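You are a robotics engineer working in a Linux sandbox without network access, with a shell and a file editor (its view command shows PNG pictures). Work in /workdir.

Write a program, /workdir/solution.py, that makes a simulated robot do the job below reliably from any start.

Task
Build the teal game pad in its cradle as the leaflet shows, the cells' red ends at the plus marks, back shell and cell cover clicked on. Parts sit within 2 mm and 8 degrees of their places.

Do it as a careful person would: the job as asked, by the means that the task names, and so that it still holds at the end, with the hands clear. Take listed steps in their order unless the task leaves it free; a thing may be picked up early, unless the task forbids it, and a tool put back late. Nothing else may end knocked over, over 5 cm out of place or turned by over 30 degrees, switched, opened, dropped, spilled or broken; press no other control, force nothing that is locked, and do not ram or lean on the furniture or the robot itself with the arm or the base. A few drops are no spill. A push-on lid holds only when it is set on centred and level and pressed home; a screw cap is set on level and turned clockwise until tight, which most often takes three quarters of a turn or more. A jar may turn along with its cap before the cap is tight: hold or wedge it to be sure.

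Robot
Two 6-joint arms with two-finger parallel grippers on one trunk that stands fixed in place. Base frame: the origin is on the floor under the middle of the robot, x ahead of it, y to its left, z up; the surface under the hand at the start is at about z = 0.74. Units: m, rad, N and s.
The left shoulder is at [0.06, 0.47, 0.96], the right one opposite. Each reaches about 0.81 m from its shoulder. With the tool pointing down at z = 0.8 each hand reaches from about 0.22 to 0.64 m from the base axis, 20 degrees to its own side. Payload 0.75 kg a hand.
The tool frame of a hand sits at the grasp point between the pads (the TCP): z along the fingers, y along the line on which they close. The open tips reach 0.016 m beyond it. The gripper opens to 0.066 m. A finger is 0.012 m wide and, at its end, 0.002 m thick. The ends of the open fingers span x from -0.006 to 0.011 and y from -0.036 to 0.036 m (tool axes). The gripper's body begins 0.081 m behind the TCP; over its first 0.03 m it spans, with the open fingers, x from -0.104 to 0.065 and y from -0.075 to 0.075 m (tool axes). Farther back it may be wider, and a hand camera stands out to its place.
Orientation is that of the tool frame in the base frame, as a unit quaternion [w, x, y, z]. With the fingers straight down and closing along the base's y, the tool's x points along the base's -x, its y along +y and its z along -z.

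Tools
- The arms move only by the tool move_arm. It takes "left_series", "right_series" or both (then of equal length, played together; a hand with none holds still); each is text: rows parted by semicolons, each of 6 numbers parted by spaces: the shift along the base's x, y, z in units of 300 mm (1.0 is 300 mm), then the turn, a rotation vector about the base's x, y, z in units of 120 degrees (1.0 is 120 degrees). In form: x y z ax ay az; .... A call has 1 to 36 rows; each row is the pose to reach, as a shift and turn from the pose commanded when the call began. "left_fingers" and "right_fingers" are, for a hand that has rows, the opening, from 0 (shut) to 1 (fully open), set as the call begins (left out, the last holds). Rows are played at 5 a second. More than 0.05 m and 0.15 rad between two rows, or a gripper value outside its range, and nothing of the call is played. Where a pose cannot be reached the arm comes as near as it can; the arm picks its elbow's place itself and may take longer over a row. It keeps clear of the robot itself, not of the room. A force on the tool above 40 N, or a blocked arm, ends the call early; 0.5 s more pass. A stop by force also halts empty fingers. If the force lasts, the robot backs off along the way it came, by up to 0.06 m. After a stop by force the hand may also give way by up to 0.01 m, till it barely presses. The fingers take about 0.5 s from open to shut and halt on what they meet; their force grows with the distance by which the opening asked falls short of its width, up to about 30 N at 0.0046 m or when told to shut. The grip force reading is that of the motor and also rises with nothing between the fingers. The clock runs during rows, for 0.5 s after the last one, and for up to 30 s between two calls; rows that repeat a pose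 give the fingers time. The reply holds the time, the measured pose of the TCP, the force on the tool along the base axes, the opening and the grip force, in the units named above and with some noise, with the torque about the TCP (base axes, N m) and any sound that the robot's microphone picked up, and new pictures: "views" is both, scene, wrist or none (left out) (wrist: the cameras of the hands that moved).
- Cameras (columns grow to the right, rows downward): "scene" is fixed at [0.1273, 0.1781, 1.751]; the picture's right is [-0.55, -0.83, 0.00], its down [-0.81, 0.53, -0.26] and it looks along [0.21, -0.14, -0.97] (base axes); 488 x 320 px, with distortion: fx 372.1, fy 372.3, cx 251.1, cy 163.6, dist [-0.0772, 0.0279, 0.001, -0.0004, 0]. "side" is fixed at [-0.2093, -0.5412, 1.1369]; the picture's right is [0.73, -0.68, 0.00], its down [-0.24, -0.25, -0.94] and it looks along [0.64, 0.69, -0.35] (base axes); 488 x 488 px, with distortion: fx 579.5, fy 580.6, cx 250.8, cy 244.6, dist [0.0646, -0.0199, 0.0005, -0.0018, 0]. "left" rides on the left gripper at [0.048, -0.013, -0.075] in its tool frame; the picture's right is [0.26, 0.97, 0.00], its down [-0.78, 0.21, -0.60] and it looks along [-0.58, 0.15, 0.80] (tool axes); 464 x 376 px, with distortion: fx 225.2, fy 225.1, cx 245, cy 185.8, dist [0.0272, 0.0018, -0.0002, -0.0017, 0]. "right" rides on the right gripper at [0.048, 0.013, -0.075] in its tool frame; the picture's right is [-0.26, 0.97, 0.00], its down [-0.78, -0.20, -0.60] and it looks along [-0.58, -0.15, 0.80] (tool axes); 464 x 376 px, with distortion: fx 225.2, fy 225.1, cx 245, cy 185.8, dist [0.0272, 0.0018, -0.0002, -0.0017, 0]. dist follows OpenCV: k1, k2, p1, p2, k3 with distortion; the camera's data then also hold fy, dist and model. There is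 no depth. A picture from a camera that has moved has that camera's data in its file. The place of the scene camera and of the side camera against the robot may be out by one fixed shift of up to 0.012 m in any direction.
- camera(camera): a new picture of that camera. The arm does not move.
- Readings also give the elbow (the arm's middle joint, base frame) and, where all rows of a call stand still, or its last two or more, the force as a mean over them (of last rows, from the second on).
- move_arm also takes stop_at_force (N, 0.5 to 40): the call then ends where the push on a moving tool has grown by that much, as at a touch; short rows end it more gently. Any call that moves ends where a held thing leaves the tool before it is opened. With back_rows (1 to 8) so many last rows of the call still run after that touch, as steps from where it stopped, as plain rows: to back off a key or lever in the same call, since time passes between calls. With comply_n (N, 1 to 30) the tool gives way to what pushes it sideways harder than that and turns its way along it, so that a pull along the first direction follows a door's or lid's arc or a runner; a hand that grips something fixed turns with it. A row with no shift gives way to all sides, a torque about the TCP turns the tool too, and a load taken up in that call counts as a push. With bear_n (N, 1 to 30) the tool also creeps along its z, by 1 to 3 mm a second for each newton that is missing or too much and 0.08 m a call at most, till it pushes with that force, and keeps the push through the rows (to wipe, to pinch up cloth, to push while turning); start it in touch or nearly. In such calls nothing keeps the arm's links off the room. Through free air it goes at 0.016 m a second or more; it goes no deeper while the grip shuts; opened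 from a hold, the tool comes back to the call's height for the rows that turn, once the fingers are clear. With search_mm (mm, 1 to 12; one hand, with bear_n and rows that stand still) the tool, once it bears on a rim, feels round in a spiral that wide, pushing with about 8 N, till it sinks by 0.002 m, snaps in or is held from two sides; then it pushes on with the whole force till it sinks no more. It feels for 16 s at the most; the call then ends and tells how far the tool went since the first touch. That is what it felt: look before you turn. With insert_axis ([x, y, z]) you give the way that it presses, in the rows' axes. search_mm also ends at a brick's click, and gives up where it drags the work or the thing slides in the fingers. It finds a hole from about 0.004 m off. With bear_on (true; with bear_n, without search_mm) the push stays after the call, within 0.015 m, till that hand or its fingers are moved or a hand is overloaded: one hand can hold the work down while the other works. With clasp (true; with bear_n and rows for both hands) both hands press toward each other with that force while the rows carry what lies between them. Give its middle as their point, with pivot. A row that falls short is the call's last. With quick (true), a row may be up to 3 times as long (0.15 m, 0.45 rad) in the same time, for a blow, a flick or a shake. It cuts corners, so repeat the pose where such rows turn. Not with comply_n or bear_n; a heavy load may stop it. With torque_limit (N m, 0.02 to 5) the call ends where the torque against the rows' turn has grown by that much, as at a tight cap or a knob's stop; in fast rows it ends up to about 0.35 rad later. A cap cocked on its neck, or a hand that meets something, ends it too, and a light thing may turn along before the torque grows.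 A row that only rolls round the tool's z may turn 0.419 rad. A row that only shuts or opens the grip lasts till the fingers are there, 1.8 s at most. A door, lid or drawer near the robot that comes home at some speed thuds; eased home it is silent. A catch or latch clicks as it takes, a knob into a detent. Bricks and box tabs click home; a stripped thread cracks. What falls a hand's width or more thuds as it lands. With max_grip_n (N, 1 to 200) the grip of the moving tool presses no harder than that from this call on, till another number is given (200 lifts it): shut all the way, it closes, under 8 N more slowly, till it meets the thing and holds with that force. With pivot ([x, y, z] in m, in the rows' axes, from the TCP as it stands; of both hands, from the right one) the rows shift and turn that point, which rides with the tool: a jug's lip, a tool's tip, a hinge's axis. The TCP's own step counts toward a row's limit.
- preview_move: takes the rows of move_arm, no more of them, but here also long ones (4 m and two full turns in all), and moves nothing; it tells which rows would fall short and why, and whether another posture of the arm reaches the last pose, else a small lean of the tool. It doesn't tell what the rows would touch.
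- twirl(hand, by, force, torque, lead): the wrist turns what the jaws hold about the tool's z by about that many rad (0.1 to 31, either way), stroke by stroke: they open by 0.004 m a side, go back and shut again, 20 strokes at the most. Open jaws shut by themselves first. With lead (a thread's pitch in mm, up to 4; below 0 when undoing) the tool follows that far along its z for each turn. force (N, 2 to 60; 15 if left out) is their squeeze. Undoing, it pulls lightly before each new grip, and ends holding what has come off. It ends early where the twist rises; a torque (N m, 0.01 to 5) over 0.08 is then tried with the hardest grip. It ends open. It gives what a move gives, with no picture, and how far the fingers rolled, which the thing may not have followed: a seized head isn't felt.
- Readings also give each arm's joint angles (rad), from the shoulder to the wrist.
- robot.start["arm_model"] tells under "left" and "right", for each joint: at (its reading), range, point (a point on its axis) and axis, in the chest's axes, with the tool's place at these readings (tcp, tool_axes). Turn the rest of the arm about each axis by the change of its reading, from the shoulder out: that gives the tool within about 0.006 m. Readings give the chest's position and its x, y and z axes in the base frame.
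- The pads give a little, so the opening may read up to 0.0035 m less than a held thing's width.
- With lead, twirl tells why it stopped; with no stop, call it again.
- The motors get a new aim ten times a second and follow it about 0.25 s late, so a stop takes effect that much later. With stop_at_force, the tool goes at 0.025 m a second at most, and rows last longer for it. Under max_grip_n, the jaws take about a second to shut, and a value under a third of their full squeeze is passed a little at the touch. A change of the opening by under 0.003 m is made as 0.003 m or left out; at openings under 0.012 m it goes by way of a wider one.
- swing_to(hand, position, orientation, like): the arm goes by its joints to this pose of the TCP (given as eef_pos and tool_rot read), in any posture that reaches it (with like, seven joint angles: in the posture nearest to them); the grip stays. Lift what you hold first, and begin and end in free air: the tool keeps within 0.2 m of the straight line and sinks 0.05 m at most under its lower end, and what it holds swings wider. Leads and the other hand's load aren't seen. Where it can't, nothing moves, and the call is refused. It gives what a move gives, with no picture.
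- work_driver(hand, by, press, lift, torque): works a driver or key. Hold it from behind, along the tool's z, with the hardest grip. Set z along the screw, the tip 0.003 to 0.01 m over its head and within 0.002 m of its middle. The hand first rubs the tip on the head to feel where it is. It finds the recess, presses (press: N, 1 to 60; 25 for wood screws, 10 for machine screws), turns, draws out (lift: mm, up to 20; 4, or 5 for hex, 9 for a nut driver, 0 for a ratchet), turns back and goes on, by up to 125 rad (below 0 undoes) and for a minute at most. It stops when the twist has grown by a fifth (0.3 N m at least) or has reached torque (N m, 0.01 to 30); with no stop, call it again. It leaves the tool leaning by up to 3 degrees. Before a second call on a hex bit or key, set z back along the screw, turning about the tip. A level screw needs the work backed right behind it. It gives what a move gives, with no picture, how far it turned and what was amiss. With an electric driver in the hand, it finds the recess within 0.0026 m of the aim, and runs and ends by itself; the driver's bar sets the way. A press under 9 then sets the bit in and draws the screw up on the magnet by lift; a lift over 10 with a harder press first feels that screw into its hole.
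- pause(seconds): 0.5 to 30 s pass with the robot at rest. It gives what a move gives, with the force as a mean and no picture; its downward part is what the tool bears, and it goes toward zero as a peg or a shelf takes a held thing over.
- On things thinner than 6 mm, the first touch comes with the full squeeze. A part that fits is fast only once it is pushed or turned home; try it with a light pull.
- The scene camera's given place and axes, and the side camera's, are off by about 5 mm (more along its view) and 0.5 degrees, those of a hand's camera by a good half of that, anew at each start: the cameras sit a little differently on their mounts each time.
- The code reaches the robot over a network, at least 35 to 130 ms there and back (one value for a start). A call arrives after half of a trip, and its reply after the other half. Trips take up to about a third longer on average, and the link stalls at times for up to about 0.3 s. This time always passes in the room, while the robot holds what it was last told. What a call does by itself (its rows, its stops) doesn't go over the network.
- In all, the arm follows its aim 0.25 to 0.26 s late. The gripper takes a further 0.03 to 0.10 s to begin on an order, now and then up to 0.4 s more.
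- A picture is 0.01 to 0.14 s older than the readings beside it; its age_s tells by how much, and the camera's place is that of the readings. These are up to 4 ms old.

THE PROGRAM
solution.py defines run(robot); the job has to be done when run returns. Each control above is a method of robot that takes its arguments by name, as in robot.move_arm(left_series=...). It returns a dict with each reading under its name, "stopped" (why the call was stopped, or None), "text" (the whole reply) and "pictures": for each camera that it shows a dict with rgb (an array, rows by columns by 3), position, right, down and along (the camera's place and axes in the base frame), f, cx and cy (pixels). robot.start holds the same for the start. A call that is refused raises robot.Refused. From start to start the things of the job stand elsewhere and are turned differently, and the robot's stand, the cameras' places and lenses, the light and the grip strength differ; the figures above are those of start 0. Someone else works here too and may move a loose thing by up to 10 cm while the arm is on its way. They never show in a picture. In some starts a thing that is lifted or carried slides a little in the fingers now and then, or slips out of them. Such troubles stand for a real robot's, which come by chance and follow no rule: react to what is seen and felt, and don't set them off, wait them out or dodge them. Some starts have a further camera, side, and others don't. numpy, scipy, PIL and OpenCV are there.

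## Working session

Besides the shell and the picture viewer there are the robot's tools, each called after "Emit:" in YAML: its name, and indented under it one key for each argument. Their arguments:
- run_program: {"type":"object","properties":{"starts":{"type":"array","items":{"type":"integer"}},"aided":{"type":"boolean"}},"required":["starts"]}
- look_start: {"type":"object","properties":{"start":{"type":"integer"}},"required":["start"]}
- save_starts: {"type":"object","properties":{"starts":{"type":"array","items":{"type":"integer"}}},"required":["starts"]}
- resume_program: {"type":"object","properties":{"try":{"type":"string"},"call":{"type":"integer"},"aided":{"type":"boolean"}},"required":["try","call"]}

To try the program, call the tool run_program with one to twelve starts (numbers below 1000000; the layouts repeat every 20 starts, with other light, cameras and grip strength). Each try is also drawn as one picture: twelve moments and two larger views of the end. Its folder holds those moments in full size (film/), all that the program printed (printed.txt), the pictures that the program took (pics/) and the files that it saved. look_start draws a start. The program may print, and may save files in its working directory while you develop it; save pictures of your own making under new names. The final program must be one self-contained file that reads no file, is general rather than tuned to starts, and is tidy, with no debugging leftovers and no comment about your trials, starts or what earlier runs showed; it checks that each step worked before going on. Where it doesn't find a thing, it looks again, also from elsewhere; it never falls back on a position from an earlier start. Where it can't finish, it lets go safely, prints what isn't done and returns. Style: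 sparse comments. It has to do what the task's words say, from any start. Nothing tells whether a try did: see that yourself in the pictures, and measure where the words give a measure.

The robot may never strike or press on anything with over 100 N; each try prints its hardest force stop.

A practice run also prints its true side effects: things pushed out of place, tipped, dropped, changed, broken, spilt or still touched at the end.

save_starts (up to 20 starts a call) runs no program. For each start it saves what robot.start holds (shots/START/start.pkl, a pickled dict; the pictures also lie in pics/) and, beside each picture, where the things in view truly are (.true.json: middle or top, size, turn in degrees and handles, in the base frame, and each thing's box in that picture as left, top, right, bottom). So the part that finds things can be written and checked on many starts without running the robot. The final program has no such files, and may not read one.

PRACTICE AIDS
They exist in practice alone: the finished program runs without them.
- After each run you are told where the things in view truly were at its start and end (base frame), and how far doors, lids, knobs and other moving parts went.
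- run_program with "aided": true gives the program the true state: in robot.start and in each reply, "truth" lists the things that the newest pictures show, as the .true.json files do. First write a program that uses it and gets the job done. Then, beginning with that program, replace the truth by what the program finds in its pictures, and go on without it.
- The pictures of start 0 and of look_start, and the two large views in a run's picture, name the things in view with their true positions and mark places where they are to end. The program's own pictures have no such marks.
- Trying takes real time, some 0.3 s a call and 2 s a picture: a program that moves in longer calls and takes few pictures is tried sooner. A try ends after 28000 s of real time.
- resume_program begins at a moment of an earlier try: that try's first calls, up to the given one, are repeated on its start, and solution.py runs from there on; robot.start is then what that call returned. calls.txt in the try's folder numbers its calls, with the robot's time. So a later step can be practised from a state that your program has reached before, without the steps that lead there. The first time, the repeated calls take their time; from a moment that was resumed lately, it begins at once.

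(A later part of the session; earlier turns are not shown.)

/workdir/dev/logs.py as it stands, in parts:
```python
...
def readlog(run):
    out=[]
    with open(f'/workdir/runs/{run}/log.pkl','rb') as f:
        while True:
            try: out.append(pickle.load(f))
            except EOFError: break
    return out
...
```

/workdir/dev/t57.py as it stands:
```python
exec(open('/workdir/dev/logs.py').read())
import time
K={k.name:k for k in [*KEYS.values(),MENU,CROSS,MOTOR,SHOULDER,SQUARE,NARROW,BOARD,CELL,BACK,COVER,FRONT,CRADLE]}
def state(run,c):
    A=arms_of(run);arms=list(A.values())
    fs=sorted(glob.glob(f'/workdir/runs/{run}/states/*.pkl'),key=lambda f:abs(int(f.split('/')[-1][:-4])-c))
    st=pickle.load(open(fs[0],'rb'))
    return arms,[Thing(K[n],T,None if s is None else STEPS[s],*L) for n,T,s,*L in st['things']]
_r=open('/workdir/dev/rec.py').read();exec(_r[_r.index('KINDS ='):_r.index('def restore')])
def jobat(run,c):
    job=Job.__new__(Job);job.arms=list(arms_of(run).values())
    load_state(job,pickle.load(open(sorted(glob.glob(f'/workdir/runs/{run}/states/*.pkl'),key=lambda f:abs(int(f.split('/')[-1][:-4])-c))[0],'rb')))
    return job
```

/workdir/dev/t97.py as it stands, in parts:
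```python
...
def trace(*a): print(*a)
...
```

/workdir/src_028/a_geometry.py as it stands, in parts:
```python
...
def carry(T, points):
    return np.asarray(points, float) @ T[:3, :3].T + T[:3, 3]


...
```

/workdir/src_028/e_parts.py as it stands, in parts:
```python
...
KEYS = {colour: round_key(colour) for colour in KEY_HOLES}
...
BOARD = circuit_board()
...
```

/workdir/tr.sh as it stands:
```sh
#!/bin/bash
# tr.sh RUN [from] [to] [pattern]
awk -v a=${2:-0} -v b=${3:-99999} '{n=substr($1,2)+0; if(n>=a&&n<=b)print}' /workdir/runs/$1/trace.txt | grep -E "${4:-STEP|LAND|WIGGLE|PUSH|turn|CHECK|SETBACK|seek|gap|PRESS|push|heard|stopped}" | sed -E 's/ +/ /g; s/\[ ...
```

Emit:
run_program:
  starts: [81,85,93,74,66,67]

```text
start 81: the program ran to its end; ended at 1951 s after 701 calls; force stops 0; side effects: none; picture: runs/028_start81/film.png
truly, at the start (base frame, m): orange round key middle [0.294, -0.371, 0.747], turned -162.0 degrees; purple round key middle [0.531, -0.047, 0.747], turned 97.0 degrees; white round key middle [0.603, -0.196, 0.747], turned -167.0 degrees; pink round key middle [0.383, 0.046, 0.747], turned 24.0 degrees; cross key middle [0.626, -0.132, 0.749], turned -153.0 degrees; menu key middle [0.335, -0.106, 0.747], turned -89.0 degrees; menu key middle [0.287, -0.028, 0.747], turned 37.0 degrees; shoulder key middle [0.504, -0.145, 0.747], turned 115.0 degrees; rumble motor middle [0.45, -0.192, 0.752], turned 22.0 degrees; shoulder key middle [0.654, -0.064, 0.747], turned 115.0 degrees; rumble motor middle [0.295, -0.126, 0.752], turned -40.0 degrees; square contact pad middle [0.536, 0.261, 0.756], turned -101.0 degrees; square contact pad middle [0.523, 0.196, 0.756], turned -101.0 degrees; narrow contact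 pad middle [0.514, 0.145, 0.756], turned -11.0 degrees; circuit board middle [0.396, 0.3, 0.746], turned -144.0 degrees; pad cell middle [0.392, -0.099, 0.747], turned 14.0 degrees
truly, at the end (base frame, m): orange round key middle [0.49, 0.037, 0.756], turned 39.0 degrees; purple round key middle [0.475, 0.023, 0.756], turned 168.0 degrees; white round key middle [0.461, 0.038, 0.756], turned -153.0 degrees; pink round key middle [0.475, 0.052, 0.756], turned -64.0 degrees; cross key middle [0.475, -0.049, 0.758], turned -180.0 degrees; menu key middle [0.465, -0.018, 0.757], turned 90.0 degrees; menu key middle [0.465, 0.006, 0.757], turned 90.0 degrees; shoulder key middle [0.507, 0.04, 0.764], turned -90.0 degrees; rumble motor middle [0.475, -0.08, 0.767], turned -159.0 degrees; shoulder key middle [0.507, -0.052, 0.764], turned -90.0 degrees; rumble motor middle [0.475, 0.069, 0.768], turned -39.0 degrees; square contact pad middle [0.475, 0.038, 0.766], turned 89.0 degrees; square contact pad middle [0.475, -0.049, 0.766], turned 89.0 degrees; narrow contact pad middle [0.465, -0.006, 0.766], turned -90.0 degrees; circuit board middle [0.475, -0.005, 0.774], turned -91.0 degrees; pad cell middle [0.463, -0.005, 0.778], turned -90.0 degrees
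shoulder key: the shoulder key cannot be reached
back shell: the back shell does not sit right
The game pad is built.
real 2206 cpu 153 sim 1949.4 MB 672

start 85: the program ran to its end; ended at 1713 s after 611 calls; force stops 0; side effects: none; picture: runs/028_start85/film.png
truly, at the start (base frame, m): orange round key middle [0.307, -0.152, 0.747], turned -14.0 degrees; purple round key middle [0.486, -0.255, 0.747], turned -166.0 degrees; white round key middle [0.664, -0.296, 0.747], turned 3.0 degrees; pink round key middle [0.324, -0.111, 0.747], turned -174.0 degrees; cross key middle [0.434, -0.17, 0.749], turned 52.0 degrees; menu key middle [0.554, -0.228, 0.747], turned 119.0 degrees; menu key middle [0.595, -0.317, 0.747], turned 95.0 degrees; shoulder key middle [0.38, -0.32, 0.747], turned 44.0 degrees; rumble motor middle [0.514, -0.173, 0.752], turned 10.0 degrees; shoulder key middle [0.428, -0.259, 0.747], turned -74.0 degrees; rumble motor middle [0.36, -0.083, 0.752], turned -32.0 degrees; square contact pad middle [0.468, 0.272, 0.756], turned -88.0 degrees; square contact pad middle [0.47, 0.206, 0.756], turned -88.0 degrees; narrow contact pad middle [0.472, 0.154, 0.756], turned 2.0 degrees; circuit board middle [0.371, 0.26, 0.757], turned -49.0 degrees; pad cell middle [0.342, 0.107, 0.747], turned 60.0 degrees
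truly, at the end (base frame, m): orange round key middle [0.49, 0.038, 0.756], turned -119.0 degrees; purple round key middle [0.476, 0.024, 0.756], turned 148.0 degrees; white round key middle [0.461, 0.038, 0.756], turned 168.0 degrees; pink round key middle [0.476, 0.053, 0.756], turned 139.0 degrees; cross key middle [0.476, -0.048, 0.758], turned 180.0 degrees; menu key middle [0.466, 0.007, 0.757], turned -90.0 degrees; menu key middle [0.466, -0.017, 0.757], turned 91.0 degrees; shoulder key middle [0.507, -0.051, 0.764], turned -90.0 degrees; rumble motor middle [0.475, -0.079, 0.767], turned 10.0 degrees; shoulder key middle [0.507, 0.041, 0.764], turned -90.0 degrees; rumble motor middle [0.475, 0.07, 0.767], turned -32.0 degrees; square contact pad middle [0.475, 0.038, 0.766], turned -1.0 degrees; square contact pad middle [0.475, -0.048, 0.766], turned -90.0 degrees; narrow contact pad middle [0.465, -0.005, 0.766], turned -89.0 degrees; circuit board middle [0.476, -0.004, 0.774], turned -90.0 degrees; pad cell middle [0.481, -0.004, 0.779], turned -90.0 degrees
back shell: the back shell does not sit right
cover: the cover is not where it was
The game pad is built.
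real 1798 cpu 153 sim 1712.0 MB 697

start 93: the program ran to its end; ended at 2084 s after 745 calls; force stops 0; side effects: none; picture: runs/028_start93/film.png
truly, at the start (base frame, m): orange round key middle [0.404, -0.118, 0.747], turned 122.0 degrees; purple round key middle [0.611, -0.078, 0.747], turned 178.0 degrees; white round key middle [0.348, -0.151, 0.747], turned -23.0 degrees; pink round key middle [0.615, -0.156, 0.747], turned -41.0 degrees; cross key middle [0.617, -0.285, 0.749], turned 21.0 degrees; menu key middle [0.492, -0.275, 0.747], turned -116.0 degrees; menu key middle [0.482, -0.159, 0.747], turned -131.0 degrees; shoulder key middle [0.452, -0.293, 0.747], turned 94.0 degrees; rumble motor middle [0.362, 0.012, 0.752], turned 117.0 degrees; shoulder key middle [0.402, -0.058, 0.747], turned 122.0 degrees; rumble motor middle [0.358, -0.219, 0.752], turned -117.0 degrees; square contact pad middle [0.459, 0.327, 0.756], turned -87.0 degrees; square contact pad middle [0.461, 0.261, 0.756], turned -87.0 degrees; narrow contact pad middle [0.464, 0.209, 0.756], turned 3.0 degrees; circuit board middle [0.432, -0.021, 0.755], turned -107.0 degrees; pad cell middle [0.374, 0.114, 0.747], turned -64.0 degrees
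truly, at the end (base frame, m): orange round key middle [0.54, 0.088, 0.756], turned -58.0 degrees; purple round key middle [0.526, 0.074, 0.756], turned 36.0 degrees; white round key middle [0.511, 0.088, 0.756], turned 144.0 degrees; pink round key middle [0.525, 0.103, 0.756], turned -119.0 degrees; cross key middle [0.526, 0.002, 0.758], turned 180.0 degrees; menu key middle [0.516, 0.057, 0.757], turned -90.0 degrees; menu key middle [0.516, 0.033, 0.757], turned -90.0 degrees; shoulder key middle [0.557, 0.091, 0.764], turned -90.0 degrees; rumble motor middle [0.525, 0.12, 0.767], turned -68.0 degrees; shoulder key middle [0.557, -0.001, 0.764], turned -90.0 degrees; rumble motor middle [0.525, -0.029, 0.767], turned 136.0 degrees; square contact pad middle [0.525, 0.088, 0.766], turned 87.0 degrees; square contact pad middle [0.525, 0.003, 0.766], turned -91.0 degrees; narrow contact pad middle [0.516, 0.045, 0.766], turned 90.0 degrees; circuit board middle [0.525, 0.045, 0.774], turned -90.0 degrees; pad cell middle [0.53, 0.045, 0.779], turned -90.0 degrees
cross key: the cross key slid in the fingers
motor: the motor is not where it was
shoulder key: the shoulder key cannot be reached
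The game pad is built.
real 2157 cpu 181 sim 2082.9 MB 688

start 74: the program ran to its end; ended at 951 s after 308 calls; force stops 1, the hardest at 40 N; side effects: gp cross on the floor; picture: runs/028_start74/film.png
truly, at the start (base frame, m): orange round key middle [0.492, -0.125, 0.747], turned -23.0 degrees; purple round key middle [0.339, -0.126, 0.747], turned 25.0 degrees; white round key middle [0.424, -0.211, 0.747], turned -45.0 degrees; pink round key middle [0.408, -0.295, 0.747], turned -7.0 degrees; cross key middle [0.604, -0.277, 0.749], turned -133.0 degrees; menu key middle [0.347, 0.085, 0.747], turned 119.0 degrees; menu key middle [0.536, -0.121, 0.747], turned -68.0 degrees; shoulder key middle [0.606, -0.121, 0.747], turned -6.0 degrees; rumble motor middle [0.406, 0.015, 0.752], turned 179.0 degrees; shoulder key middle [0.465, -0.215, 0.747], turned 58.0 degrees; rumble motor middle [0.664, -0.126, 0.752], turned 65.0 degrees; square contact pad middle [0.559, 0.323, 0.756], turned -94.0 degrees; square contact pad middle [0.554, 0.257, 0.756], turned -94.0 degrees; narrow contact pad middle [0.551, 0.205, 0.756], turned -4.0 degrees; circuit board middle [0.645, 0.252, 0.758], turned 47.0 degrees; pad cell middle [0.423, 0.086, 0.747], turned 40.0 degrees
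truly, at the end (base frame, m): 
cross key: the grip on the cross key failed
cross key: the right arm stopped: stopped in row 1 (right hand): the force on the tool passed its limit at 40 N (the readings are from after the stop); the commanded pose is now the measured one
cross key: the cross key is not where it was
cross key: no cross key is to be seen
cross key: no cross key is to be seen
Not done: cross key, motor, motor, shoulder key, shoulder key, square pad, square pad, narrow pad, board, cell, cell, back shell, cover
real 769 cpu 97 sim 949.4 MB 664

start 66: the program ran to its end; ended at 1824 s after 650 calls; force stops 0; side effects: none; picture: runs/028_start66/film.png
truly, at the start (base frame, m): orange round key middle [0.422, -0.152, 0.747], turned 145.0 degrees; purple round key middle [0.45, 0.078, 0.747], turned -12.0 degrees; white round key middle [0.372, -0.145, 0.747], turned -45.0 degrees; pink round key middle [0.2, 0.021, 0.747], turned 91.0 degrees; cross key middle [0.41, -0.201, 0.749], turned -11.0 degrees; menu key middle [0.226, -0.242, 0.747], turned -143.0 degrees; menu key middle [0.228, -0.325, 0.747], turned -57.0 degrees; shoulder key middle [0.283, -0.037, 0.747], turned -165.0 degrees; rumble motor middle [0.261, -0.221, 0.752], turned 52.0 degrees; shoulder key middle [0.299, -0.285, 0.747], turned -89.0 degrees; rumble motor middle [0.314, -0.181, 0.752], turned -169.0 degrees; square contact pad middle [0.363, 0.267, 0.756], turned -90.0 degrees; square contact pad middle [0.363, 0.201, 0.756], turned -90.0 degrees; narrow contact pad middle [0.363, 0.149, 0.756], turned 0.0 degrees; circuit board middle [0.468, 0.166, 0.757], turned 83.0 degrees; pad cell middle [0.229, 0.068, 0.747], turned -56.0 degrees
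truly, at the end (base frame, m): orange round key middle [0.389, 0.038, 0.756], turned 101.0 degrees; purple round key middle [0.375, 0.023, 0.756], turned 54.0 degrees; white round key middle [0.361, 0.038, 0.756], turned 145.0 degrees; pink round key middle [0.375, 0.052, 0.756], turned -34.0 degrees; cross key middle [0.374, -0.048, 0.758], turned 180.0 degrees; menu key middle [0.365, 0.006, 0.757], turned 89.0 degrees; menu key middle [0.365, -0.018, 0.757], turned 90.0 degrees; shoulder key middle [0.406, 0.041, 0.764], turned -90.0 degrees; rumble motor middle [0.375, -0.08, 0.767], turned -38.0 degrees; shoulder key middle [0.406, -0.051, 0.764], turned -90.0 degrees; rumble motor middle [0.375, 0.07, 0.769], turned 86.0 degrees; square contact pad middle [0.375, -0.048, 0.766], turned 2.0 degrees; square contact pad middle [0.375, 0.038, 0.766], turned 177.0 degrees; narrow contact pad middle [0.365, -0.005, 0.766], turned 90.0 degrees; circuit board middle [0.375, -0.006, 0.774], turned -90.0 degrees; pad cell middle [0.362, -0.006, 0.779], turned -91.0 degrees
pink key: the pink key slid in the fingers
cell: the cell is not where it was
cell: the cell does not sit right
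cell: the cell does not sit right
back shell: the right arm stopped: stopped in row 12 (right hand): the held thing left the tool; the commanded pose is now the measured one
back shell: the grip on the back shell failed
The game pad is built.
real 2050 cpu 148 sim 1822.3 MB 661

start 67: the program ran to its end; ended at 1815 s after 654 calls; force stops 0; side effects: none; picture: runs/028_start67/film.png
truly, at the start (base frame, m): orange round key middle [0.425, -0.179, 0.747], turned 124.0 degrees; purple round key middle [0.388, -0.12, 0.747], turned 11.0 degrees; white round key middle [0.497, -0.165, 0.747], turned -46.0 degrees; pink round key middle [0.301, 0.173, 0.747], turned -2.0 degrees; cross key middle [0.569, -0.207, 0.749], turned 102.0 degrees; menu key middle [0.338, -0.063, 0.747], turned 116.0 degrees; menu key middle [0.503, -0.22, 0.747], turned 148.0 degrees; shoulder key middle [0.465, -0.267, 0.747], turned 88.0 degrees; rumble motor middle [0.274, 0.041, 0.752], turned -6.0 degrees; shoulder key middle [0.315, -0.365, 0.747], turned -139.0 degrees; rumble motor middle [0.33, -0.306, 0.752], turned -114.0 degrees; square contact pad middle [0.481, 0.257, 0.756], turned -102.0 degrees; square contact pad middle [0.467, 0.192, 0.756], turned -102.0 degrees; narrow contact pad middle [0.456, 0.141, 0.756], turned -12.0 degrees; circuit board middle [0.358, 0.111, 0.756], turned 71.0 degrees; pad cell middle [0.36, 0.078, 0.747], turned 163.0 degrees
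truly, at the end (base frame, m): orange round key middle [0.49, 0.037, 0.756], turned -10.0 degrees; purple round key middle [0.475, 0.023, 0.756], turned 117.0 degrees; white round key middle [0.461, 0.037, 0.756], turned -148.0 degrees; pink round key middle [0.475, 0.052, 0.756], turned 146.0 degrees; cross key middle [0.476, -0.049, 0.758], turned -180.0 degrees; menu key middle [0.466, 0.006, 0.757], turned 90.0 degrees; menu key middle [0.466, -0.018, 0.757], turned -90.0 degrees; shoulder key middle [0.507, 0.041, 0.764], turned -90.0 degrees; rumble motor middle [0.475, 0.069, 0.767], turned 142.0 degrees; shoulder key middle [0.507, -0.052, 0.764], turned -90.0 degrees; rumble motor middle [0.475, -0.079, 0.767], turned 36.0 degrees; square contact pad middle [0.476, 0.037, 0.766], turned 90.0 degrees; square contact pad middle [0.476, -0.048, 0.766], turned 91.0 degrees; narrow contact pad middle [0.466, -0.006, 0.766], turned -90.0 degrees; circuit board middle [0.475, -0.005, 0.774], turned -90.0 degrees; pad cell middle [0.463, -0.006, 0.779], turned -90.0 degrees
motor: the motor is not where it was
back shell: the back shell does not sit right
The game pad is built.
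real 2133 cpu 174 sim 1813.3 MB 688
```

```bash
cd /workdir; W=190 ./tr.sh 028_start74 225 310 | grep -v "   base" | head -70
```

```text
[226] gap 29.1 25.6 32.0 miss [0.73 -1.75 -1.05 0.31 -0.11 0.04]
[229] SETBACK the grip on the cross key failed
[232] seek cross key 60 0.62@[607. -293. 747.] up1.00
[235] turn -1.6 1.05
[235] STEP cross key right 5.84 seat lean 24.25 24.25 [607.39 -293.48 746.26] width 25.6 True at [0.23 0.39 13.18]
[241] {'stopped': 'stopped in row 1 (right hand): the force on the tool passed its limit at 40 N (the readings are from after the stop); the commanded pose is now the measured one', 'stopped
[241] stopped stopped in row 1 (right hand): the force on the tool passed its limit at 40 N (the readings are from after the stop); the commanded pose is now the measured one []
[241] SETBACK the right arm stopped: stopped in row 1 (right hand): the force on the tool passed its limit at 40 N (the readings are from after the stop); the commanded pose is now the measu
[244] {'heard': 'thud'}
[246] turn 0.0 0
[246] STEP cross key right 6.26 seat lean 24.02 24.25 [607.26 -293.4 746.33] width 25.6 True at [-0.23 -0.39 13.18]
[247] SETBACK the cross key is not where it was
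[250] seek cross key 60 0.05@[611. -332. 749.] up1.00
[256] seek cross key 170 0.16@[645. -398. 750.] up1.00
[275] seek cross key 999 0.15@[296. -43. 749.] up-1.00
[275] STEP board left -93.28 relay lean 15.35 12.0 [653.47 244.49 758.65] width 56.2 True at [0. 8.17 5.09]
[281] gap 54.9 56.2 31.4 miss [0.35 -0.56 -0.78 0.17 0.35 -0.1]
[289] SETBACK no cross key is to be seen
[306] seek cross key 999 0.20@[285. -205. 749.] up-1.00
[306] SETBACK no cross key is to be seen
```

```bash
cd /workdir && W=220 ./tr.sh 028_start74 212 247 | head -60; sed -n 222,244p runs/028_start74/calls.txt | cut -c1-250; cat dev/show.py; cat tr.sh
```

```text
[216] CHECK menu key 0.62 [0.37 0.34 -0.08 0.96 -1.91 0.77] [0.86, 0.89, 0.89]
[220] turn 0.18 1.35
[220] STEP cross key right 5.81 seat lean 29.98 30.19 [605.6 -283.77 747.46] width 25.6 True at [-0.14 -0.54 13.23]
[226] gap 29.1 25.6 32.0 miss [0.73 -1.75 -1.05 0.31 -0.11 0.04]
[229] SETBACK the grip on the cross key failed
[232] seek cross key 60 0.62@[607. -293. 747.] up1.00
[235] turn -1.6 1.05
[235] STEP cross key right 5.84 seat lean 24.25 24.25 [607.39 -293.48 746.26] width 25.6 True at [0.23 0.39 13.18]
[241] {'stopped': 'stopped in row 1 (right hand): the force on the tool passed its limit at 40 N (the readings are from after the stop); the commanded pose is now the measured one', 'stopped in row 1 (right hand)': 'the 
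[241] stopped stopped in row 1 (right hand): the force on the tool passed its limit at 40 N (the readings are from after the stop); the commanded pose is now the measured one []
[241] SETBACK the right arm stopped: stopped in row 1 (right hand): the force on the tool passed its limit at 40 N (the readings are from after the stop); the commanded pose is now the measured one
[244] {'heard': 'thud'}
[246] turn 0.0 0
[246] STEP cross key right 6.26 seat lean 24.02 24.25 [607.26 -293.4 746.33] width 25.6 True at [-0.23 -0.39 13.18]
[247] SETBACK the cross key is not where it was
222 696.7 s move_arm
223 698.8 s move_arm
224 700.7 s move_arm
225 702.8 s move_arm
226 704.9 s move_arm
227 705.9 s move_arm
228 708.3 s move_arm
229 710.6 s move_arm
230 712.8 s move_arm
231 715.9 s move_arm
232 718.5 s move_arm
233 724.5 s move_arm
234 726.6 s move_arm
235 729.1 s move_arm
236 737.3 s move_arm
237 738.7 s move_arm
238 740.8 s move_arm
239 742.5 s move_arm
240 744.4 s move_arm
241 745.2 s move_arm
242 749.7 s move_arm
243 750.6 s swing_to
244 754.0 s move_arm
exec(open('/workdir/dev/logs.py').read())
K={k.name:k for k in [*KEYS.values(),MENU,CROSS,MOTOR,SHOULDER,SQUARE,NARROW,BOARD,CELL,BACK,COVER,FRONT]}
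def show(run,cs,s=3,half=(70,60),cols=4,full=False,plain=False,only=None,gam=.7,on=False):
    L=readlog(run);ims=[]
    for c in cs:
        S=[l for l in L if l['what']=='sight' and l['call']==c]
        call=[l for l in L if l['what']=='call' and l['call']==c][0]
        if not call['reply'].get('pictures'): continue
        side=S[0]['side'] if S else next(iter(call['reply']['pictures']))
        mount=([l['mount'] for l in L if l['what']=='sight' and l['side']==side]+[dummy_arm(side).mount])[0]
        p=logpic(run,c,side,L,mount,S[0]['camera'] if S else None)
        if only: S=[l for l in S if only in l['kind']]
        items=[(K[l['kind']].shape,inverse(p.pose)@l['pose']) for l in S]
        tip=p.project(carry(inverse(mount),TIP))-(0,15)
        if on and S: tip=p.pixels(carry(S[0]['pose'],K[S[0]['kind']].shape.middle))
        f=np.vstack([np.linspace(a,b,8) for a,b in zip(finger_section(16.5),np.roll(finger_section(16.5),2,0))])
        items.append(p.project(carry(inverse(mount),on_fingers(f,p.gap).reshape(-1,3))))
        box=None if full else np.r_[tip-half,tip+half]
        ims.append(label(draw(p,[] if plain else items,s,box,gam),f'{c} '+' '.join(f"{l['kind'][:4]}:{l['support']:.2f}" for l in S)))
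    tile(ims,cols)
if __name__=='__main__':
    a=sys.argv;o=eval('dict('+(a[3] if len(a)>3 else '')+')');show(a[1],eval(a[2]),**o)
#!/bin/bash
# tr.sh RUN [from] [to] [pattern]
awk -v a=${2:-0} -v b=${3:-99999} '{n=substr($1,2)+0; if(n>=a&&n<=b)print}' /workdir/runs/$1/trace.txt | grep -E "${4:-STEP|LAND|WIGGLE|PUSH|turn|CHECK|SETBACK|seek|gap|PRESS|push|heard|stopped}" | sed -E 's/ +/ /g; s/\[ /[/g; s/ \]/]/g' | cut -c1-${W:-150}
```

```bash
cd /workdir && W=200 ./tr.sh 028_start74 220 244 . ; python dev/show.py 028_start74 "[221,222,223,224,225,228,236,237,238,239,240]" "s=3,cols=4,half=(58,55),gam=.55"
```

```text
[220] turn 0.18 1.35
[220] STEP cross key right 5.81 seat lean 29.98 30.19 [605.6 -283.77 747.46] width 25.6 True at [-0.14 -0.54 13.23]
[222] see 0.6 297 [0.38 -1.5 -0.64 -0.02 0.08 -0.]
[223] see 0.68 265 [0.03 0.05 -0.22 -0.04 0.05 0.]
[224] see 0.65 255 [-0.39 -0.23 -0.14 -0.1 0.04 0.]
[225] see 0.67 253 [0.18 -0.05 0.26 0.02 -0.08 -0.]
[226] gap 29.1 25.6 32.0 miss [0.73 -1.75 -1.05 0.31 -0.11 0.04]
[229] SETBACK the grip on the cross key failed
[232] seek cross key 60 0.62@[607. -293. 747.] up1.00
[235] turn -1.6 1.05
[235] STEP cross key right 5.84 seat lean 24.25 24.25 [607.39 -293.48 746.26] width 25.6 True at [0.23 0.39 13.18]
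[237] see 0.69 297 [-0.13 0.34 -0.05 0.03 -0.09 -0.]
[238] see 0.68 272 [0.09 0.19 -0.02 -0.14 -0.08 -0.]
[239] see 0.71 264 [-0.26 -0.03 0.14 -0.08 -0.02 -0.]
[240] see 0.72 256 [0.23 -0.46 0. -0.02 -0.16 -0.]
[241] {'stopped': 'stopped in row 1 (right hand): the force on the tool passed its limit at 40 N (the readings are from after the stop); the commanded pose is now the measured one', 'stopped in row 1 
[241] stopped stopped in row 1 (right hand): the force on the tool passed its limit at 40 N (the readings are from after the stop); the commanded pose is now the measured one []
[241] SETBACK the right arm stopped: stopped in row 1 (right hand): the force on the tool passed its limit at 40 N (the readings are from after the stop); the commanded pose is now the measured one
[244] {'heard': 'thud'}
```

View /workdir/tmp/a.png

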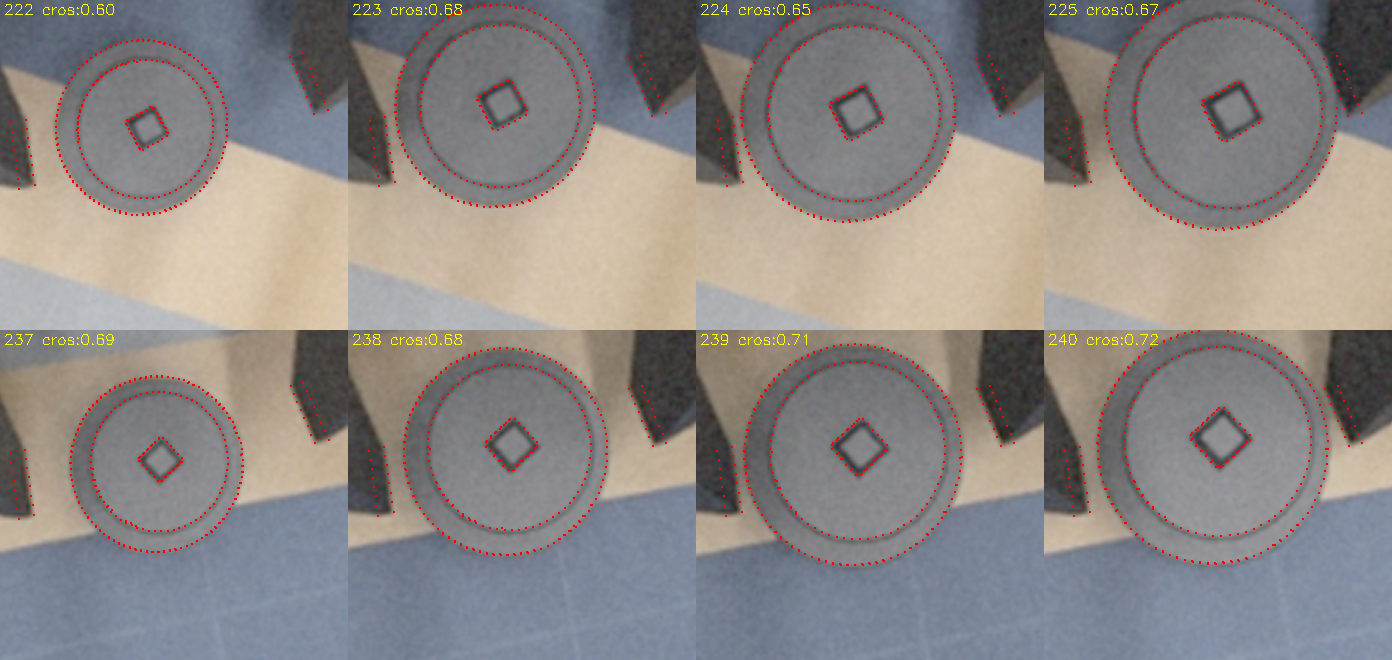

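```bash
cd /workdir && cat > dev/t98.py <<'E'
exec(open('/workdir/dev/t57.py').read())
run=sys.argv[1];L=readlog(run)
for l in L:
    if int(sys.argv[2])<=l['call']<=int(sys.argv[3]):
        if l['what']=='call':
            r=l['reply'];s='left' if 'left_series' in l['args'] or l['args'].get('hand')=='left' else 'right'
            print(l['call'],s,np.round(np.array(r[s+'_eef_pos'])*1000,1),'F',r[s+'_force'],'gap',r[s+'_finger_gap'],r[s+'_grasp_force'],'q',r[s+'_joint angles'], l['args'].get(s+'_fingers'))
        if l['what']=='sight' and l['kind']!='front shell':
            print('      ',l['kind'],l['pose'][:3,3].round(1),round(l['support'],2),'cam',l['camera'][:3,3].round(1))
E
python dev/t98.py 028_start74 217 243; sed -n 1,160p src/h_search.py | sed -n 105,160p; cat src/f_calibration.py
```

```text
217 left [268.7 338.6 958.9] F [3.8, -3.2, -0.3] gap 0.066 0.0 q [0.583, -0.283, 0.0, 2.217, -0.028, 1.248, 0.644] None
218 right [ 598.4 -284.   826.3] F [-10.2, -2.2, 0.1] gap 0.0658 0.1 q [0.236, 0.888, 0.0, 0.97, 0.295, 1.251, 0.834] 1.0
       cross key [ 605.3 -283.8  738.3] 0.66 cam [ 572.9 -276.8  906.2]
219 right [ 606.8 -298.5  814.3] F [9.2, 1.6, -2.8] gap 0.0658 0.0 q [0.141, 0.841, 0.0, 1.166, 0.565, 1.038, 1.58] 1.0
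       cross key [ 605.8 -284.   738. ] 0.59 cam [ 618.6 -303.1  900.1]
220 right [ 609.6 -276.9  819.4] F [-10.3, -3.6, 0.2] gap 0.0658 0.0 q [0.278, 0.911, 0.0, 0.935, 0.187, 1.203, 1.925] 1.0
       cross key [ 605.6 -283.8  738.1] 0.53 cam [ 625.1 -256.7  898.5]
221 right [ 599.2 -264.9  823. ] F [-0.2, -0.6, 1.4] gap 0.0398 0.1 q [0.531, 0.93, 0.0, 0.956, -0.527, 1.257, -1.241] 0.6
222 right [ 598.7 -261.7  799.4] F [2.3, 1.5, 1.1] gap 0.0398 0.0 q [0.545, 0.977, 0.0, 0.958, -0.569, 1.227, -1.408] 0.6
       cross key [ 606.  -285.3  737.4] 0.6 cam [ 593.5 -282.4  882.2]
223 right [ 600.6 -265.7  779.2] F [-4.1, -2.0, 2.3] gap 0.0367 0.1 q [0.538, 1.014, 0.0, 0.958, -0.579, 1.196, -1.395] 0.5545454545454546
       cross key [ 606.  -285.2  737.2] 0.68 cam [ 595.7 -286.1  862. ]
224 right [ 600.  -265.1  771.1] F [-6.4, -3.8, 1.4] gap 0.0367 0.1 q [0.541, 1.03, 0.0, 0.958, -0.588, 1.185, -1.391] 0.5545454545454546
       cross key [ 605.6 -285.4  737.1] 0.65 cam [ 595.1 -284.9  854.1]
225 right [ 597.7 -266.2  762.5] F [-4.8, -2.1, 1.6] gap 0.0367 0.0 q [0.541, 1.044, 0.0, 0.956, -0.586, 1.185, -1.382] 0.5545454545454546
       cross key [ 605.8 -285.5  737.3] 0.67 cam [ 593.6 -285.9  845.6]
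226 right [ 597.7 -266.1  762.3] F [-4.4, -1.7, 3.6] gap 0.0291 32.0 q [0.539, 1.047, 0.0, 0.949, -0.579, 1.19, -1.388] 0.0
227 right [ 598.  -266.6  764. ] F [-8.2, -4.9, 1.4] gap 0.0291 32.1 q [0.539, 1.047, 0.0, 0.944, -0.579, 1.199, -1.393] None
228 right [ 597.9 -266.7  764.2] F [-1.8, -1.0, 0.0] gap 0.0372 0.1 q [0.539, 1.047, 0.0, 0.942, -0.579, 1.203, -1.393] 0.5545454545454546
229 right [ 596.5 -268.   793.8] F [10.4, 6.3, -2.4] gap 0.0372 0.0 q [0.538, 0.993, 0.0, 0.946, -0.562, 1.253, -1.436] None
230 right [ 575.8 -265.9  823.7] F [8.7, 4.7, -2.4] gap 0.066 0.0 q [0.541, 0.82, 0.0, 1.162, -0.52, 1.147, -1.075] 1.0
231 right [ 607.8 -288.9  819. ] F [-10.1, -3.0, 0.2] gap 0.066 0.1 q [0.356, 0.918, 0.0, 0.913, -0.11, 1.25, -2.096] 1.0
232 right [ 601.  -245.2  832.6] F [-8.7, -6.2, 0.7] gap 0.066 0.1 q [0.567, 0.956, 0.0, 0.881, -0.553, 1.3, -2.398] 1.0
233 right [ 584.6 -273.6  817.1] F [7.0, 5.0, -2.6] gap 0.066 0.0 q [0.529, 0.773, 0.0, 1.302, -0.625, 0.955, -1.62] 1.0
       cross key [ 607.8 -293.7  737.2] 0.64 cam [ 584.  -294.6  899.9]
234 right [ 602.6 -288.5  820.7] F [-9.0, -3.7, 0.1] gap 0.066 0.0 q [0.393, 0.852, 0.0, 1.049, -0.22, 1.138, -2.009] 1.0
       cross key [ 607.6 -293.2  737.1] 0.65 cam [ 620.8 -324.5  898.7]
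235 right [ 601.1 -274.2  826.6] F [9.0, 3.7, -2.3] gap 0.066 0.1 q [0.459, 0.796, 0.0, 1.171, -0.394, 1.004, -2.505] 1.0
       cross key [ 607.4 -293.4  736.9] 0.65 cam [ 624.5 -279.   907.3]
236 right [ 605.9 -295.6  820.5] F [-0.1, 1.0, 1.6] gap 0.04 0.1 q [0.18, 0.892, 0.0, 1.005, 0.407, 1.201, 1.377] 0.6
237 right [ 605.7 -296.   796.5] F [3.1, -0.1, 2.2] gap 0.04 0.0 q [0.171, 0.93, 0.0, 1.021, 0.442, 1.159, 1.478] 0.6
       cross key [ 607.3 -293.1  736.8] 0.69 cam [ 614.6 -290.1  881.4]
238 right [ 605.9 -294.3  775.1] F [-6.9, -1.7, 1.8] gap 0.0369 0.0 q [0.175, 0.981, 0.0, 0.998, 0.445, 1.148, 1.47] 0.5545454545454546
       cross key [ 607.4 -292.9  736.8] 0.68 cam [ 615.5 -288.   859.9]
239 right [ 605.  -294.9  768.2] F [-1.7, -0.7, 1.2] gap 0.0369 0.1 q [0.175, 0.993, 0.0, 0.997, 0.445, 1.141, 1.464] 0.5545454545454546
       cross key [ 607.1 -292.9  736.9] 0.71 cam [ 615.  -288.5  852.9]
240 right [ 606.2 -294.3  761.7] F [2.6, 0.8, 2.2] gap 0.0369 0.0 q [0.175, 1.002, 0.0, 1.004, 0.449, 1.115, 1.456] 0.5545454545454546
       cross key [ 607.4 -293.4  736.9] 0.72 cam [ 615.6 -288.4  846.3]
241 right [ 606.3 -294.3  762.9] F [-1.7, -0.3, 0.0] gap 0.0242 31.5 q [0.175, 1.0, 0.0, 1.004, 0.452, 1.119, 1.457] 0.0
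242 right [ 270.1 -327.2  956.7] F [4.1, 2.3, 0.6] gap 0.0252 4.3 q [0.611, -0.286, 0.0, 2.225, -0.019, 1.194, 0.585] None
243 right [ 268.9 -328.4  956.6] F [-1.7, -0.8, 0.0] gap 0.0252 4.3 q [0.611, -0.286, 0.0, 2.227, -0.019, 1.201, 0.578] None
    shade = np.where(heights < heights.max() - 0.5, 0.5, 1) * shade_at(eye - points)
    shares = [(np.sqrt(weight[own].sum()), np.average(likeness(colours[own], name, shade[own]), 0, weight[own]))
              for name in COLOURS if weight[own := names == name].sum() > 2]
    return np.average([share for _, share in shares], weights=[size for size, _ in shares]) if shares else 0.0


def ranked(views, middle, radius, others):
    """The views that show the spot, the best first."""
    points = middle + 0.7 * radius * about(Z, np.arange(8) * np.pi / 4)[..., 0]

    def worth(view):
        eye = view.pose[:3, 3]
        shown = view.clear(view.pixels(points)) & ((points - eye) @ view.pose[:3, 2] > 30)
        for other, U in others:
            shown &= ~other.hides(carry(inverse(U), points), carry(inverse(U), eye))
        return shown.mean() ** 2 * (eye - middle)[2] ** 0.5 / np.linalg.norm(eye - middle) ** 1.5

    worths = np.array([worth(view) for view in views])
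    return [views[k] for k in np.argsort(-worths) if worths[k] > 0.3 * worths.max()]


def looseness(kind, T, across, height, tilt, yaw):
    """A prior for a fit that keeps a round part from rolling about its own axis."""
    prior = doubt(across, height, tilt, yaw)
    prior[3:, 3:] += (kind.turns == ROUND or kind is CROSS) * 1e5 * np.outer(T[:3, 2], T[:3, 2])
    return prior


@dataclass
class Find:
    score: float
    thing: Thing
    sightings: list


def examine(views, kind, guess, others, height=1.5, tilt=0.7):
    """Fits a guess in several views and tells how well they bear out the pose that they agree on."""
    loose, T, information, sightings = looseness(kind, guess, 6, height, tilt, 10), guess, np.zeros((6, 6)), []
    for view in views:
        start = sweep(view, kind.shape, T, 3, others)[1]
        seen = fit(view, kind.shape, start, loose, (3, 2, 1.5, 1), others, T)
        sightings.append(seen)
        weight = trust(seen) * seen.support ** 2
        information += weight
        T = nudged(T, np.linalg.solve(information + 0.1 * loose, weight @ difference(seen.pose, T)))
    tight, scores = looseness(kind, T, 0.5, 0.5, 0.3, 1.5), []
    for view in views:
        seen = fit(view, kind.shape, T, tight, (1.5, 1), others)
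        scores.append(seen.support * np.sqrt(paint(view, kind.shape, seen.pose, others)))
    return Find(np.mean(sorted(scores)[len(scores) // 4:]) * min(1, 0.6 + 0.2 * len(scores)), Thing(kind, T), sightings)


def overlap(thing, other):
    points, normals, _ = (a[:600] for a in thing.kind.shape.skin)
    return (other.kind.shape.inside(carry(inverse(other.pose) @ thing.pose, points - 0.6 * normals)) > 0).mean() > 0.15



# ---------------------------------------------------------------- calibration

def trust(sighting):
    """The sighting's information, less what the play of the arm and the bias of edges take away."""
    lever = np.eye(6)
    lever[:3, 3:] = np.cross(np.eye(3), sighting.pose[:3, 3] - sighting.camera[:3, 3]).T
    play = lever @ np.diag([0.5] * 3 + [0.0025] * 3) ** 2 @ lever.T + np.diag([0, 0, 0, 0.012, 0.012, 0.003]) ** 2
    return np.linalg.solve(np.eye(6) + sighting.information @ play, sighting.information)


def seen_pose(sighting):
    """Where the sighting puts the thing under the present calibration."""
    picture = sighting.picture
    return picture.arm.tool_at(picture.q) @ picture.arm.mount @ inverse(sighting.camera) @ sighting.pose


def calibrate(arms, landmarks):
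    """Finds the joints' zero errors from landmarks, each (expected pose, its information, sightings)."""
    poses = [expected for expected, _, _ in landmarks]
    size = 6 * (len(arms) + len(landmarks))
    stiffness = np.array([25, 12, 12, 45, 45, 45.0]) ** -2 * 1e6
    for turn in range(6):
        H, g = np.zeros((size, size)), np.zeros(size)
        for index, arm in enumerate(arms):
            own = np.arange(6) + 6 * index
            H[own, own], g[own] = stiffness, -stiffness * arm.errors
        for index, (expected, prior, sightings) in enumerate(landmarks):
            own = np.arange(6) + 6 * (len(arms) + index)
            H[np.ix_(own, own)] += prior
            g[own] += prior @ difference(expected, poses[index])
            for sighting in sightings:
                arm, q, seen = sighting.picture.arm, sighting.picture.q, seen_pose(sighting)
                riding = inverse(arm.tool_at(q)) @ seen
                by_joint = np.array([difference(T @ riding, seen) for T in arm.tool_at(q + 1e-5 * np.eye(6))]).T * 1e5
                J, miss, W = np.c_[-by_joint, np.eye(6)], difference(seen, poses[index]), trust(sighting)
                W = W / (1 + (turn > 1) * (miss @ W @ miss) / 20)
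                used = np.r_[np.arange(6) + 6 * arms.index(arm), own]
                H[np.ix_(used, used)] += J.T @ W @ J
                g[used] += J.T @ W @ miss
        step = np.linalg.solve(H, g).reshape(-1, 6)
        for arm, change in zip(arms, step):
            arm.errors = arm.errors + change
        poses = [nudged(T, change) for T, change in zip(poses, step[len(arms):])]
    return poses
```

```bash
cd /workdir && cat > dev/t99.py <<'E'
exec(open('/workdir/dev/t57.py').read())
import re,collections
D=collections.defaultdict(list)
for f in sorted(glob.glob('/workdir/runs/02[78]_*/trace.txt')):
    run=f.split('/')[-2];L=readlog(run);S={}
    for l in L:
        if l['what']=='sight' and l['kind']!='front shell': S[l['call']]=l
    row=[]
    for m in re.finditer(r'\[(\d+)\]\s+gap ([\d.]+) ([\d.]+)',open(f).read()):
        c=int(m[1]);l=S.get(c-1)
        if l is None: continue
        k=K[l['kind']];z=carry(l['pose'],k.shape.corners)[:,2].min()-k.level
        if abs(z)<5 and k is not BOARD:
            n='round' if k in KEYS.values() else k.name
            D[n].append(z);row.append(f'{n[:2]}{z:+.1f}')
    print(run,' '.join(row))
for n,v in D.items(): print(n,len(v),np.mean(v).round(2),np.std(v).round(2))
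E
python dev/t99.py; grep -h "calib2" runs/028_start74/trace.txt; sed -n 184,196p src/h_search.py
```

```text
027_start61 ro+0.8 ro-1.5 ro+0.1 ro+1.1 ro+0.1 ro+0.2 me+0.2 me-0.2 cr-2.3 mo-0.1 mo-1.4 sh-1.9 sh-0.2
027_start62 ro+0.1 ro+1.5 ro+0.1 ro+0.8 ro-0.0 ro+0.8 ro+0.2 me-0.5 me+1.5 cr-1.8 mo-0.9 mo-0.3 sh-2.5 sh-0.1 sh-1.9 sq+0.1 sq+0.3 na-0.8 ce-0.7 ce-1.6 ba+1.1 ba-0.6 co-0.9
027_start63 ro+0.4 ro-0.7 ro+1.1 ro+1.2 me-0.8 me+0.4 cr-1.0 mo+0.2 mo+0.5 sh+0.1 sh-0.0 sq-0.0 sq-0.2 na-0.1 ce-2.1 ce-1.8 ba+2.4 co-1.4
027_start64 ro+0.4 ro-0.3 ro+0.1 ro+0.3 ro-0.3 ro+0.1 me-1.3 me-1.1 cr-2.8 mo-0.4 mo-1.1 sh-2.0 sh-0.3 sh-1.6 sq+0.0 sq+0.3 na+0.1 ce-1.0 ce-0.7 ba+1.2 ba+0.6 co+0.2
027_start65 ro+0.4 ro-0.0 ro-0.1 ro+0.1 ro+0.5 ro+1.0 ro+0.1 me+0.4 me-0.2 me+0.0 cr-3.4 mo-1.1 mo-0.1 sh-1.1 sh-0.5 sh-1.2 sq+0.5 sq+0.2 na+0.2 sh-0.3 sh-0.3 sh-0.3
027_start70 ro+0.3 ro+0.1 ro+1.4 ro+0.2 ro+1.0 ro+0.1 ro+1.0 ro+0.2 me+0.5 me-0.1 me+0.9 me-0.1 cr-4.1 cr-2.1 mo-0.4 mo+0.1 sh-1.0 sh-0.1 sh-0.2 sq-0.2 sq-0.2 na+0.0 ce-1.4 ce-0.9 ba+1.1 co-0.1
028_start66 ro-0.2 ro+0.1 ro+0.4 ro+0.1 ro+1.4 ro+0.4 me-0.6 me-0.6 me-0.1 cr-2.0 mo-1.7 mo-1.2 sh-1.6 sh-1.5 sq+0.2 sq+1.1 na+0.1 ce-0.3 ce-1.5 ba+1.4 ba+0.2 ba+0.8 co-0.1
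028_start67 ro+0.4 ro+0.6 ro-0.1 ro+0.3 ro+0.6 ro+0.3 me-0.4 me+0.0 cr-2.4 mo-0.4 mo-0.7 sh-0.6 sh-0.4 sh-1.5 sq-2.4 sq-1.1 na-1.0 ce-1.4 ce-0.6 ba-1.2 ba+0.8 co-0.3
028_start74 ro-0.2 ro+0.2 ro+0.4 ro+0.2 ro+0.5 ro+0.5 ro+0.1 me-0.5 me+1.1 me-0.1 cr-2.7
028_start81 ro+0.7 ro-0.8 ro+0.3 ro+0.5 ro+0.3 ro+0.2 me+0.9 me-0.1 cr-2.8 mo-0.4 mo-0.8 sh-1.0 sh-0.2 ba+1.1 sh-0.2 sh-0.2 sq-2.1 sq-1.6 na-1.0 ce-1.2 ce-0.5 ba+0.4 co-0.7
028_start85 ro+0.1 ro-0.3 ro+0.1 ro+0.4 ro+0.3 ro+0.1 me-0.3 me-0.2 me-0.3 cr-2.8 mo-1.4 mo-0.3 sh-1.5 sh-0.5 sh-1.5 sq+0.4 sq+0.3 na+0.0 ce-1.5 ce-0.5 ba+0.8 co-0.4
028_start93 ro+0.9 ro-0.0 ro+0.3 ro+0.2 ro+0.9 ro-0.0 ro+0.6 ro+0.1 me-0.2 me-0.2 me+0.0 me-0.3 cr-2.8 cr-0.7 mo-0.8 mo-0.5 sh-0.8 sh-0.1 sh-0.0 sh-0.2 sq+0.3 sq+0.5 na-0.2 ce-1.6 ce-1.1 ba+1.4 ba+1.5 co-1.3
round 77 0.31 0.49
menu key 32 -0.06 0.58
cross key 14 -2.4 0.86
motor 22 -0.6 0.55
shoulder key 35 -0.78 0.69
square pad 20 -0.18 0.88
narrow pad 10 -0.27 0.46
cell 18 -1.14 0.49
back shell 16 0.82 0.81
cover 9 -0.56 0.52
[48] calib2 [530.63  39.32 755.72] -90.67 [array([ -0.76,  -2.96,   0.17,  30.48, -39.87, -64.18]), array([-18.84,  -1.3 ,   0.25,  16.64,   9.44,  13.02])]
def leanings(T):
    """Poses in which a flat thing at T may lean on something."""
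    for axis, degrees in ((X, 0), (X, 11), (X, -11), (X, 24), (X, -24), (Y, 9), (Y, -9)):
        yield lifted(T @ turned(axis, degrees), (24 if axis is X else 60) * abs(np.sin(np.radians(degrees))))


def settled(thing):
    """The pose nearest to the thing's in which it lies the usual way on its level."""
    kind = thing.kind
    T = turned(Z, heading(thing.pose @ inverse(kind.rests[0]))) @ lifted(kind.rests[0], kind.level)
    return shifted(T, (thing.middle - carry(T, kind.shape.middle)) * (1, 1, 0))
```

```bash
cd /workdir && for r in 028_start66 028_start81; do echo == $r; W=140 ./tr.sh $r 0 9999 "(DRIVE|CHECK|PRESS) motor"; done; echo; grep -h "CHECK motor" runs/02[78]_*/trace.txt | sed -E 's/ +/ /g; s/\[ /[/g' | awk '{print $7}' | tr '\n' ' '; echo; n=$(grep -m1 "STEP motor" runs/028_start66/trace.txt | sed -E 's/\[([0-9]+)\].*/\1/'); W=150 ./tr.sh 028_start66 $n $((n+75)) "STEP|LOWER|WIGGLE|DRIVE|push|CHECK"
```

```text
== 028_start66
[250] DRIVE motor [-0.37 0.17 -0.4 0.1 -0.14 0.01] [-0.78 -0.45 2.1]
[255] CHECK motor 0.72 [-0.2 -0.46 0.34 -1.51 -3.09 -0.03] [0.91, 0.83, 0.64]
[271] DRIVE motor [-0.63 -0.07 -1.44 -0.15 0.07 -0.11] [0.1 -0.44 2.4]
[276] CHECK motor 0.66 [0.03 0.08 -0.05 2.54 0.57 -0.04] [0.57, 0.73, 0.7]
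[336] CHECK motor 0.71 [-0.04 -0.08 -0.48 0.7 -0.56 0.01] [0.66, 0.68, 0.75, 0.74, 0.71]
[336] CHECK motor 0.66 [-0.74 0.17 0.95 0.4 0.01 -0.] [0.7, 0.64, 0.71, 0.64, 0.61]
[410] CHECK motor 0.66 [-0.09 -0.28 -0.34 0.29 -0.89 -0.01] [0.64, 0.64, 0.73, 0.67, 0.75]
[410] CHECK motor 0.68 [0.11 -0.03 1.69 -0.69 -0.68 0.01] [0.5, 0.74, 0.71, 0.74, 0.63]
[557] CHECK motor 0.69 [-0.06 -0.19 -0.14 0.08 -0.57 -0.01] [0.68, 0.73, 0.64, 0.75]
[557] CHECK motor 0.7 [-0.47 -0.07 1.72 -0.71 -1.87 -0.04] [0.69, 0.71, 0.7, 0.75]
== 028_start81
[243] DRIVE motor [-1.88 0.43 -2.29 0.5 0.06 -0.09] [-3.33 -0.3 0.9]
[248] CHECK motor 0.66 [-0.41 -0.66 -0.38 -0.65 0.23 -0.03] [0.89, 0.65, 0.67]
[269] DRIVE motor [0.61 0.17 1.66 0.16 0.06 -0.14] [-4.56 0.97 3.6]
[276] DRIVE motor [0.26 0.34 -1.27 0.11 -0.33 0.21] [-7.09 -1.46 3.3]
[281] CHECK motor 0.65 [0.06 -0.18 -0.04 -1.21 0.1 -0.01] [0.76, 0.8, 0.76]
[387] CHECK motor 0.66 [-0.5 -0.31 -0.17 -0.02 1.8 0.04] [0.67, 0.76, 0.67, 0.75, 0.72]
[387] CHECK motor 0.71 [-0.15 -0.36 -0.48 -0.95 -1.14 0.] [0.71, 0.83, 0.75, 0.63, 0.7]
[475] CHECK motor 0.64 [-0.33 -0.22 -0.07 0.85 2.01 0.02] [0.55, 0.78, 0.65, 0.74, 0.72]
[475] CHECK motor 0.69 [-0.48 -1.06 -0.02 -2.7 0.08 0.07] [0.72, 0.62, 0.74, 0.69, 0.69]
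[576] CHECK motor 0.67 [0.04 -0.35 0.19 0.05 -0.27 0.01] [0.63, 0.71, 0.66, 0.74]
[576] CHECK motor 0.66 [-0.13 -1. -0.03 -1.25 -2.41 0.01] [0.68, 0.63, 0.63, 0.68, 0.72]

1.7 2.18 0.12 0.43 0.24 1.24 2.03 0.24 -0.54 -0.56 -0.96 -0.73 -0.4 -0.45 -0.37 -1.09 -1.27 0.33 -0.64 -0.04 -0.8 -0.42 0.53 -0.14 -0.73 -0.8 -0.87 0.39 -0.24 0.07 -1.04 0.29 -0.61 -0.21 -0.32 -0.37 -0.08 -0.45 -0.42 -0.18 -0.47 -1.94 -1.15 0.43 0.08 0.43 -0.22 1.28 -0.55 0.34 -0.05 -0.48 0.95 -0.34 1.69 -0.14 1.72 0.3 -0.73 -0.69 -0.77 -0.57 -0.58 -0.78 -0.28 -0.38 -0.04 -0.17 -0.48 -0.07 -0.02 0.19 -0.03 -1.33 -1.14 0.53 -0.34 -0.02 -0.57 -0.5 -0.46 -0.39 0.35 -1.36 -0.7 -0.43 0.75 -0.17 1.73 0.14 0.49 0.31 0.05 0.25 
[234] CHECK cross key 0.66 [-0.21 0.09 -0.74 0.19 0.4 -0.01] [0.66, 0.7, 0.6]
[234] STEP motor right 1.85 seat lean 17.76 17.99 [315.51 -178.87 750.25] width 13.6 True at [-1.24 0. 12.2]
[245] LOWER motor [0.59 0.83 4.89 0.37 -0.03 -0.02] [-4.78 0.45 2.7]
[247] push 7 0.0 [-0.46 -0.48 -1.42] [-1.92 1.31 10.5]
[248] push 11 0.0 [-0.15 -0.3 -2.83] [-6.92 0.95 11.9]
[249] push 15 -0.88 [-0.36 -0.41 -4.28] [8.23 0.17 14.3]
[250] DRIVE motor [-0.37 0.17 -0.4 0.1 -0.14 0.01] [-0.78 -0.45 2.1]
[255] CHECK motor 0.72 [-0.2 -0.46 0.34 -1.51 -3.09 -0.03] [0.91, 0.83, 0.64]
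[255] STEP motor right 0.18 seat lean 6.06 5.86 [261.55 -218.65 750.8] width 13.6 True at [-0.42 0. 12.02]
[266] LOWER motor [-0.91 -0.24 4.82 -0.07 0.01 0.2] [-3.52 1.01 2.2]
[268] push 7 0.0 [0.69 0.9 -1.01] [-3.28 -0.07 9.9]
[269] push 11 0.0 [1.02 0.81 -2.28] [0.43 0.74 11.7]
[270] push 15 0.0 [0.07 0.86 -4.8] [-2.09 -0.27 11.8]
[271] DRIVE motor [-0.63 -0.07 -1.44 -0.15 0.07 -0.11] [0.1 -0.44 2.4]
[276] CHECK motor 0.66 [0.03 0.08 -0.05 2.54 0.57 -0.04] [0.57, 0.73, 0.7]
[276] STEP shoulder key left 4.09 seat lean 0.21 10.59 [284.86 -34.77 745.91] width 31.7 True at [0. 3.3 9.6]
[303] CHECK shoulder key 0.71 [-0.16 0.62 -0.73 -2.09 -0.13 -0.14] [0.7, 0.73, 0.83]
[303] STEP shoulder key right 3.47 seat lean 4.99 12.17 [299.63 -282.71 746.2] width 31.7 True at [0. 3.15 9.61]
```

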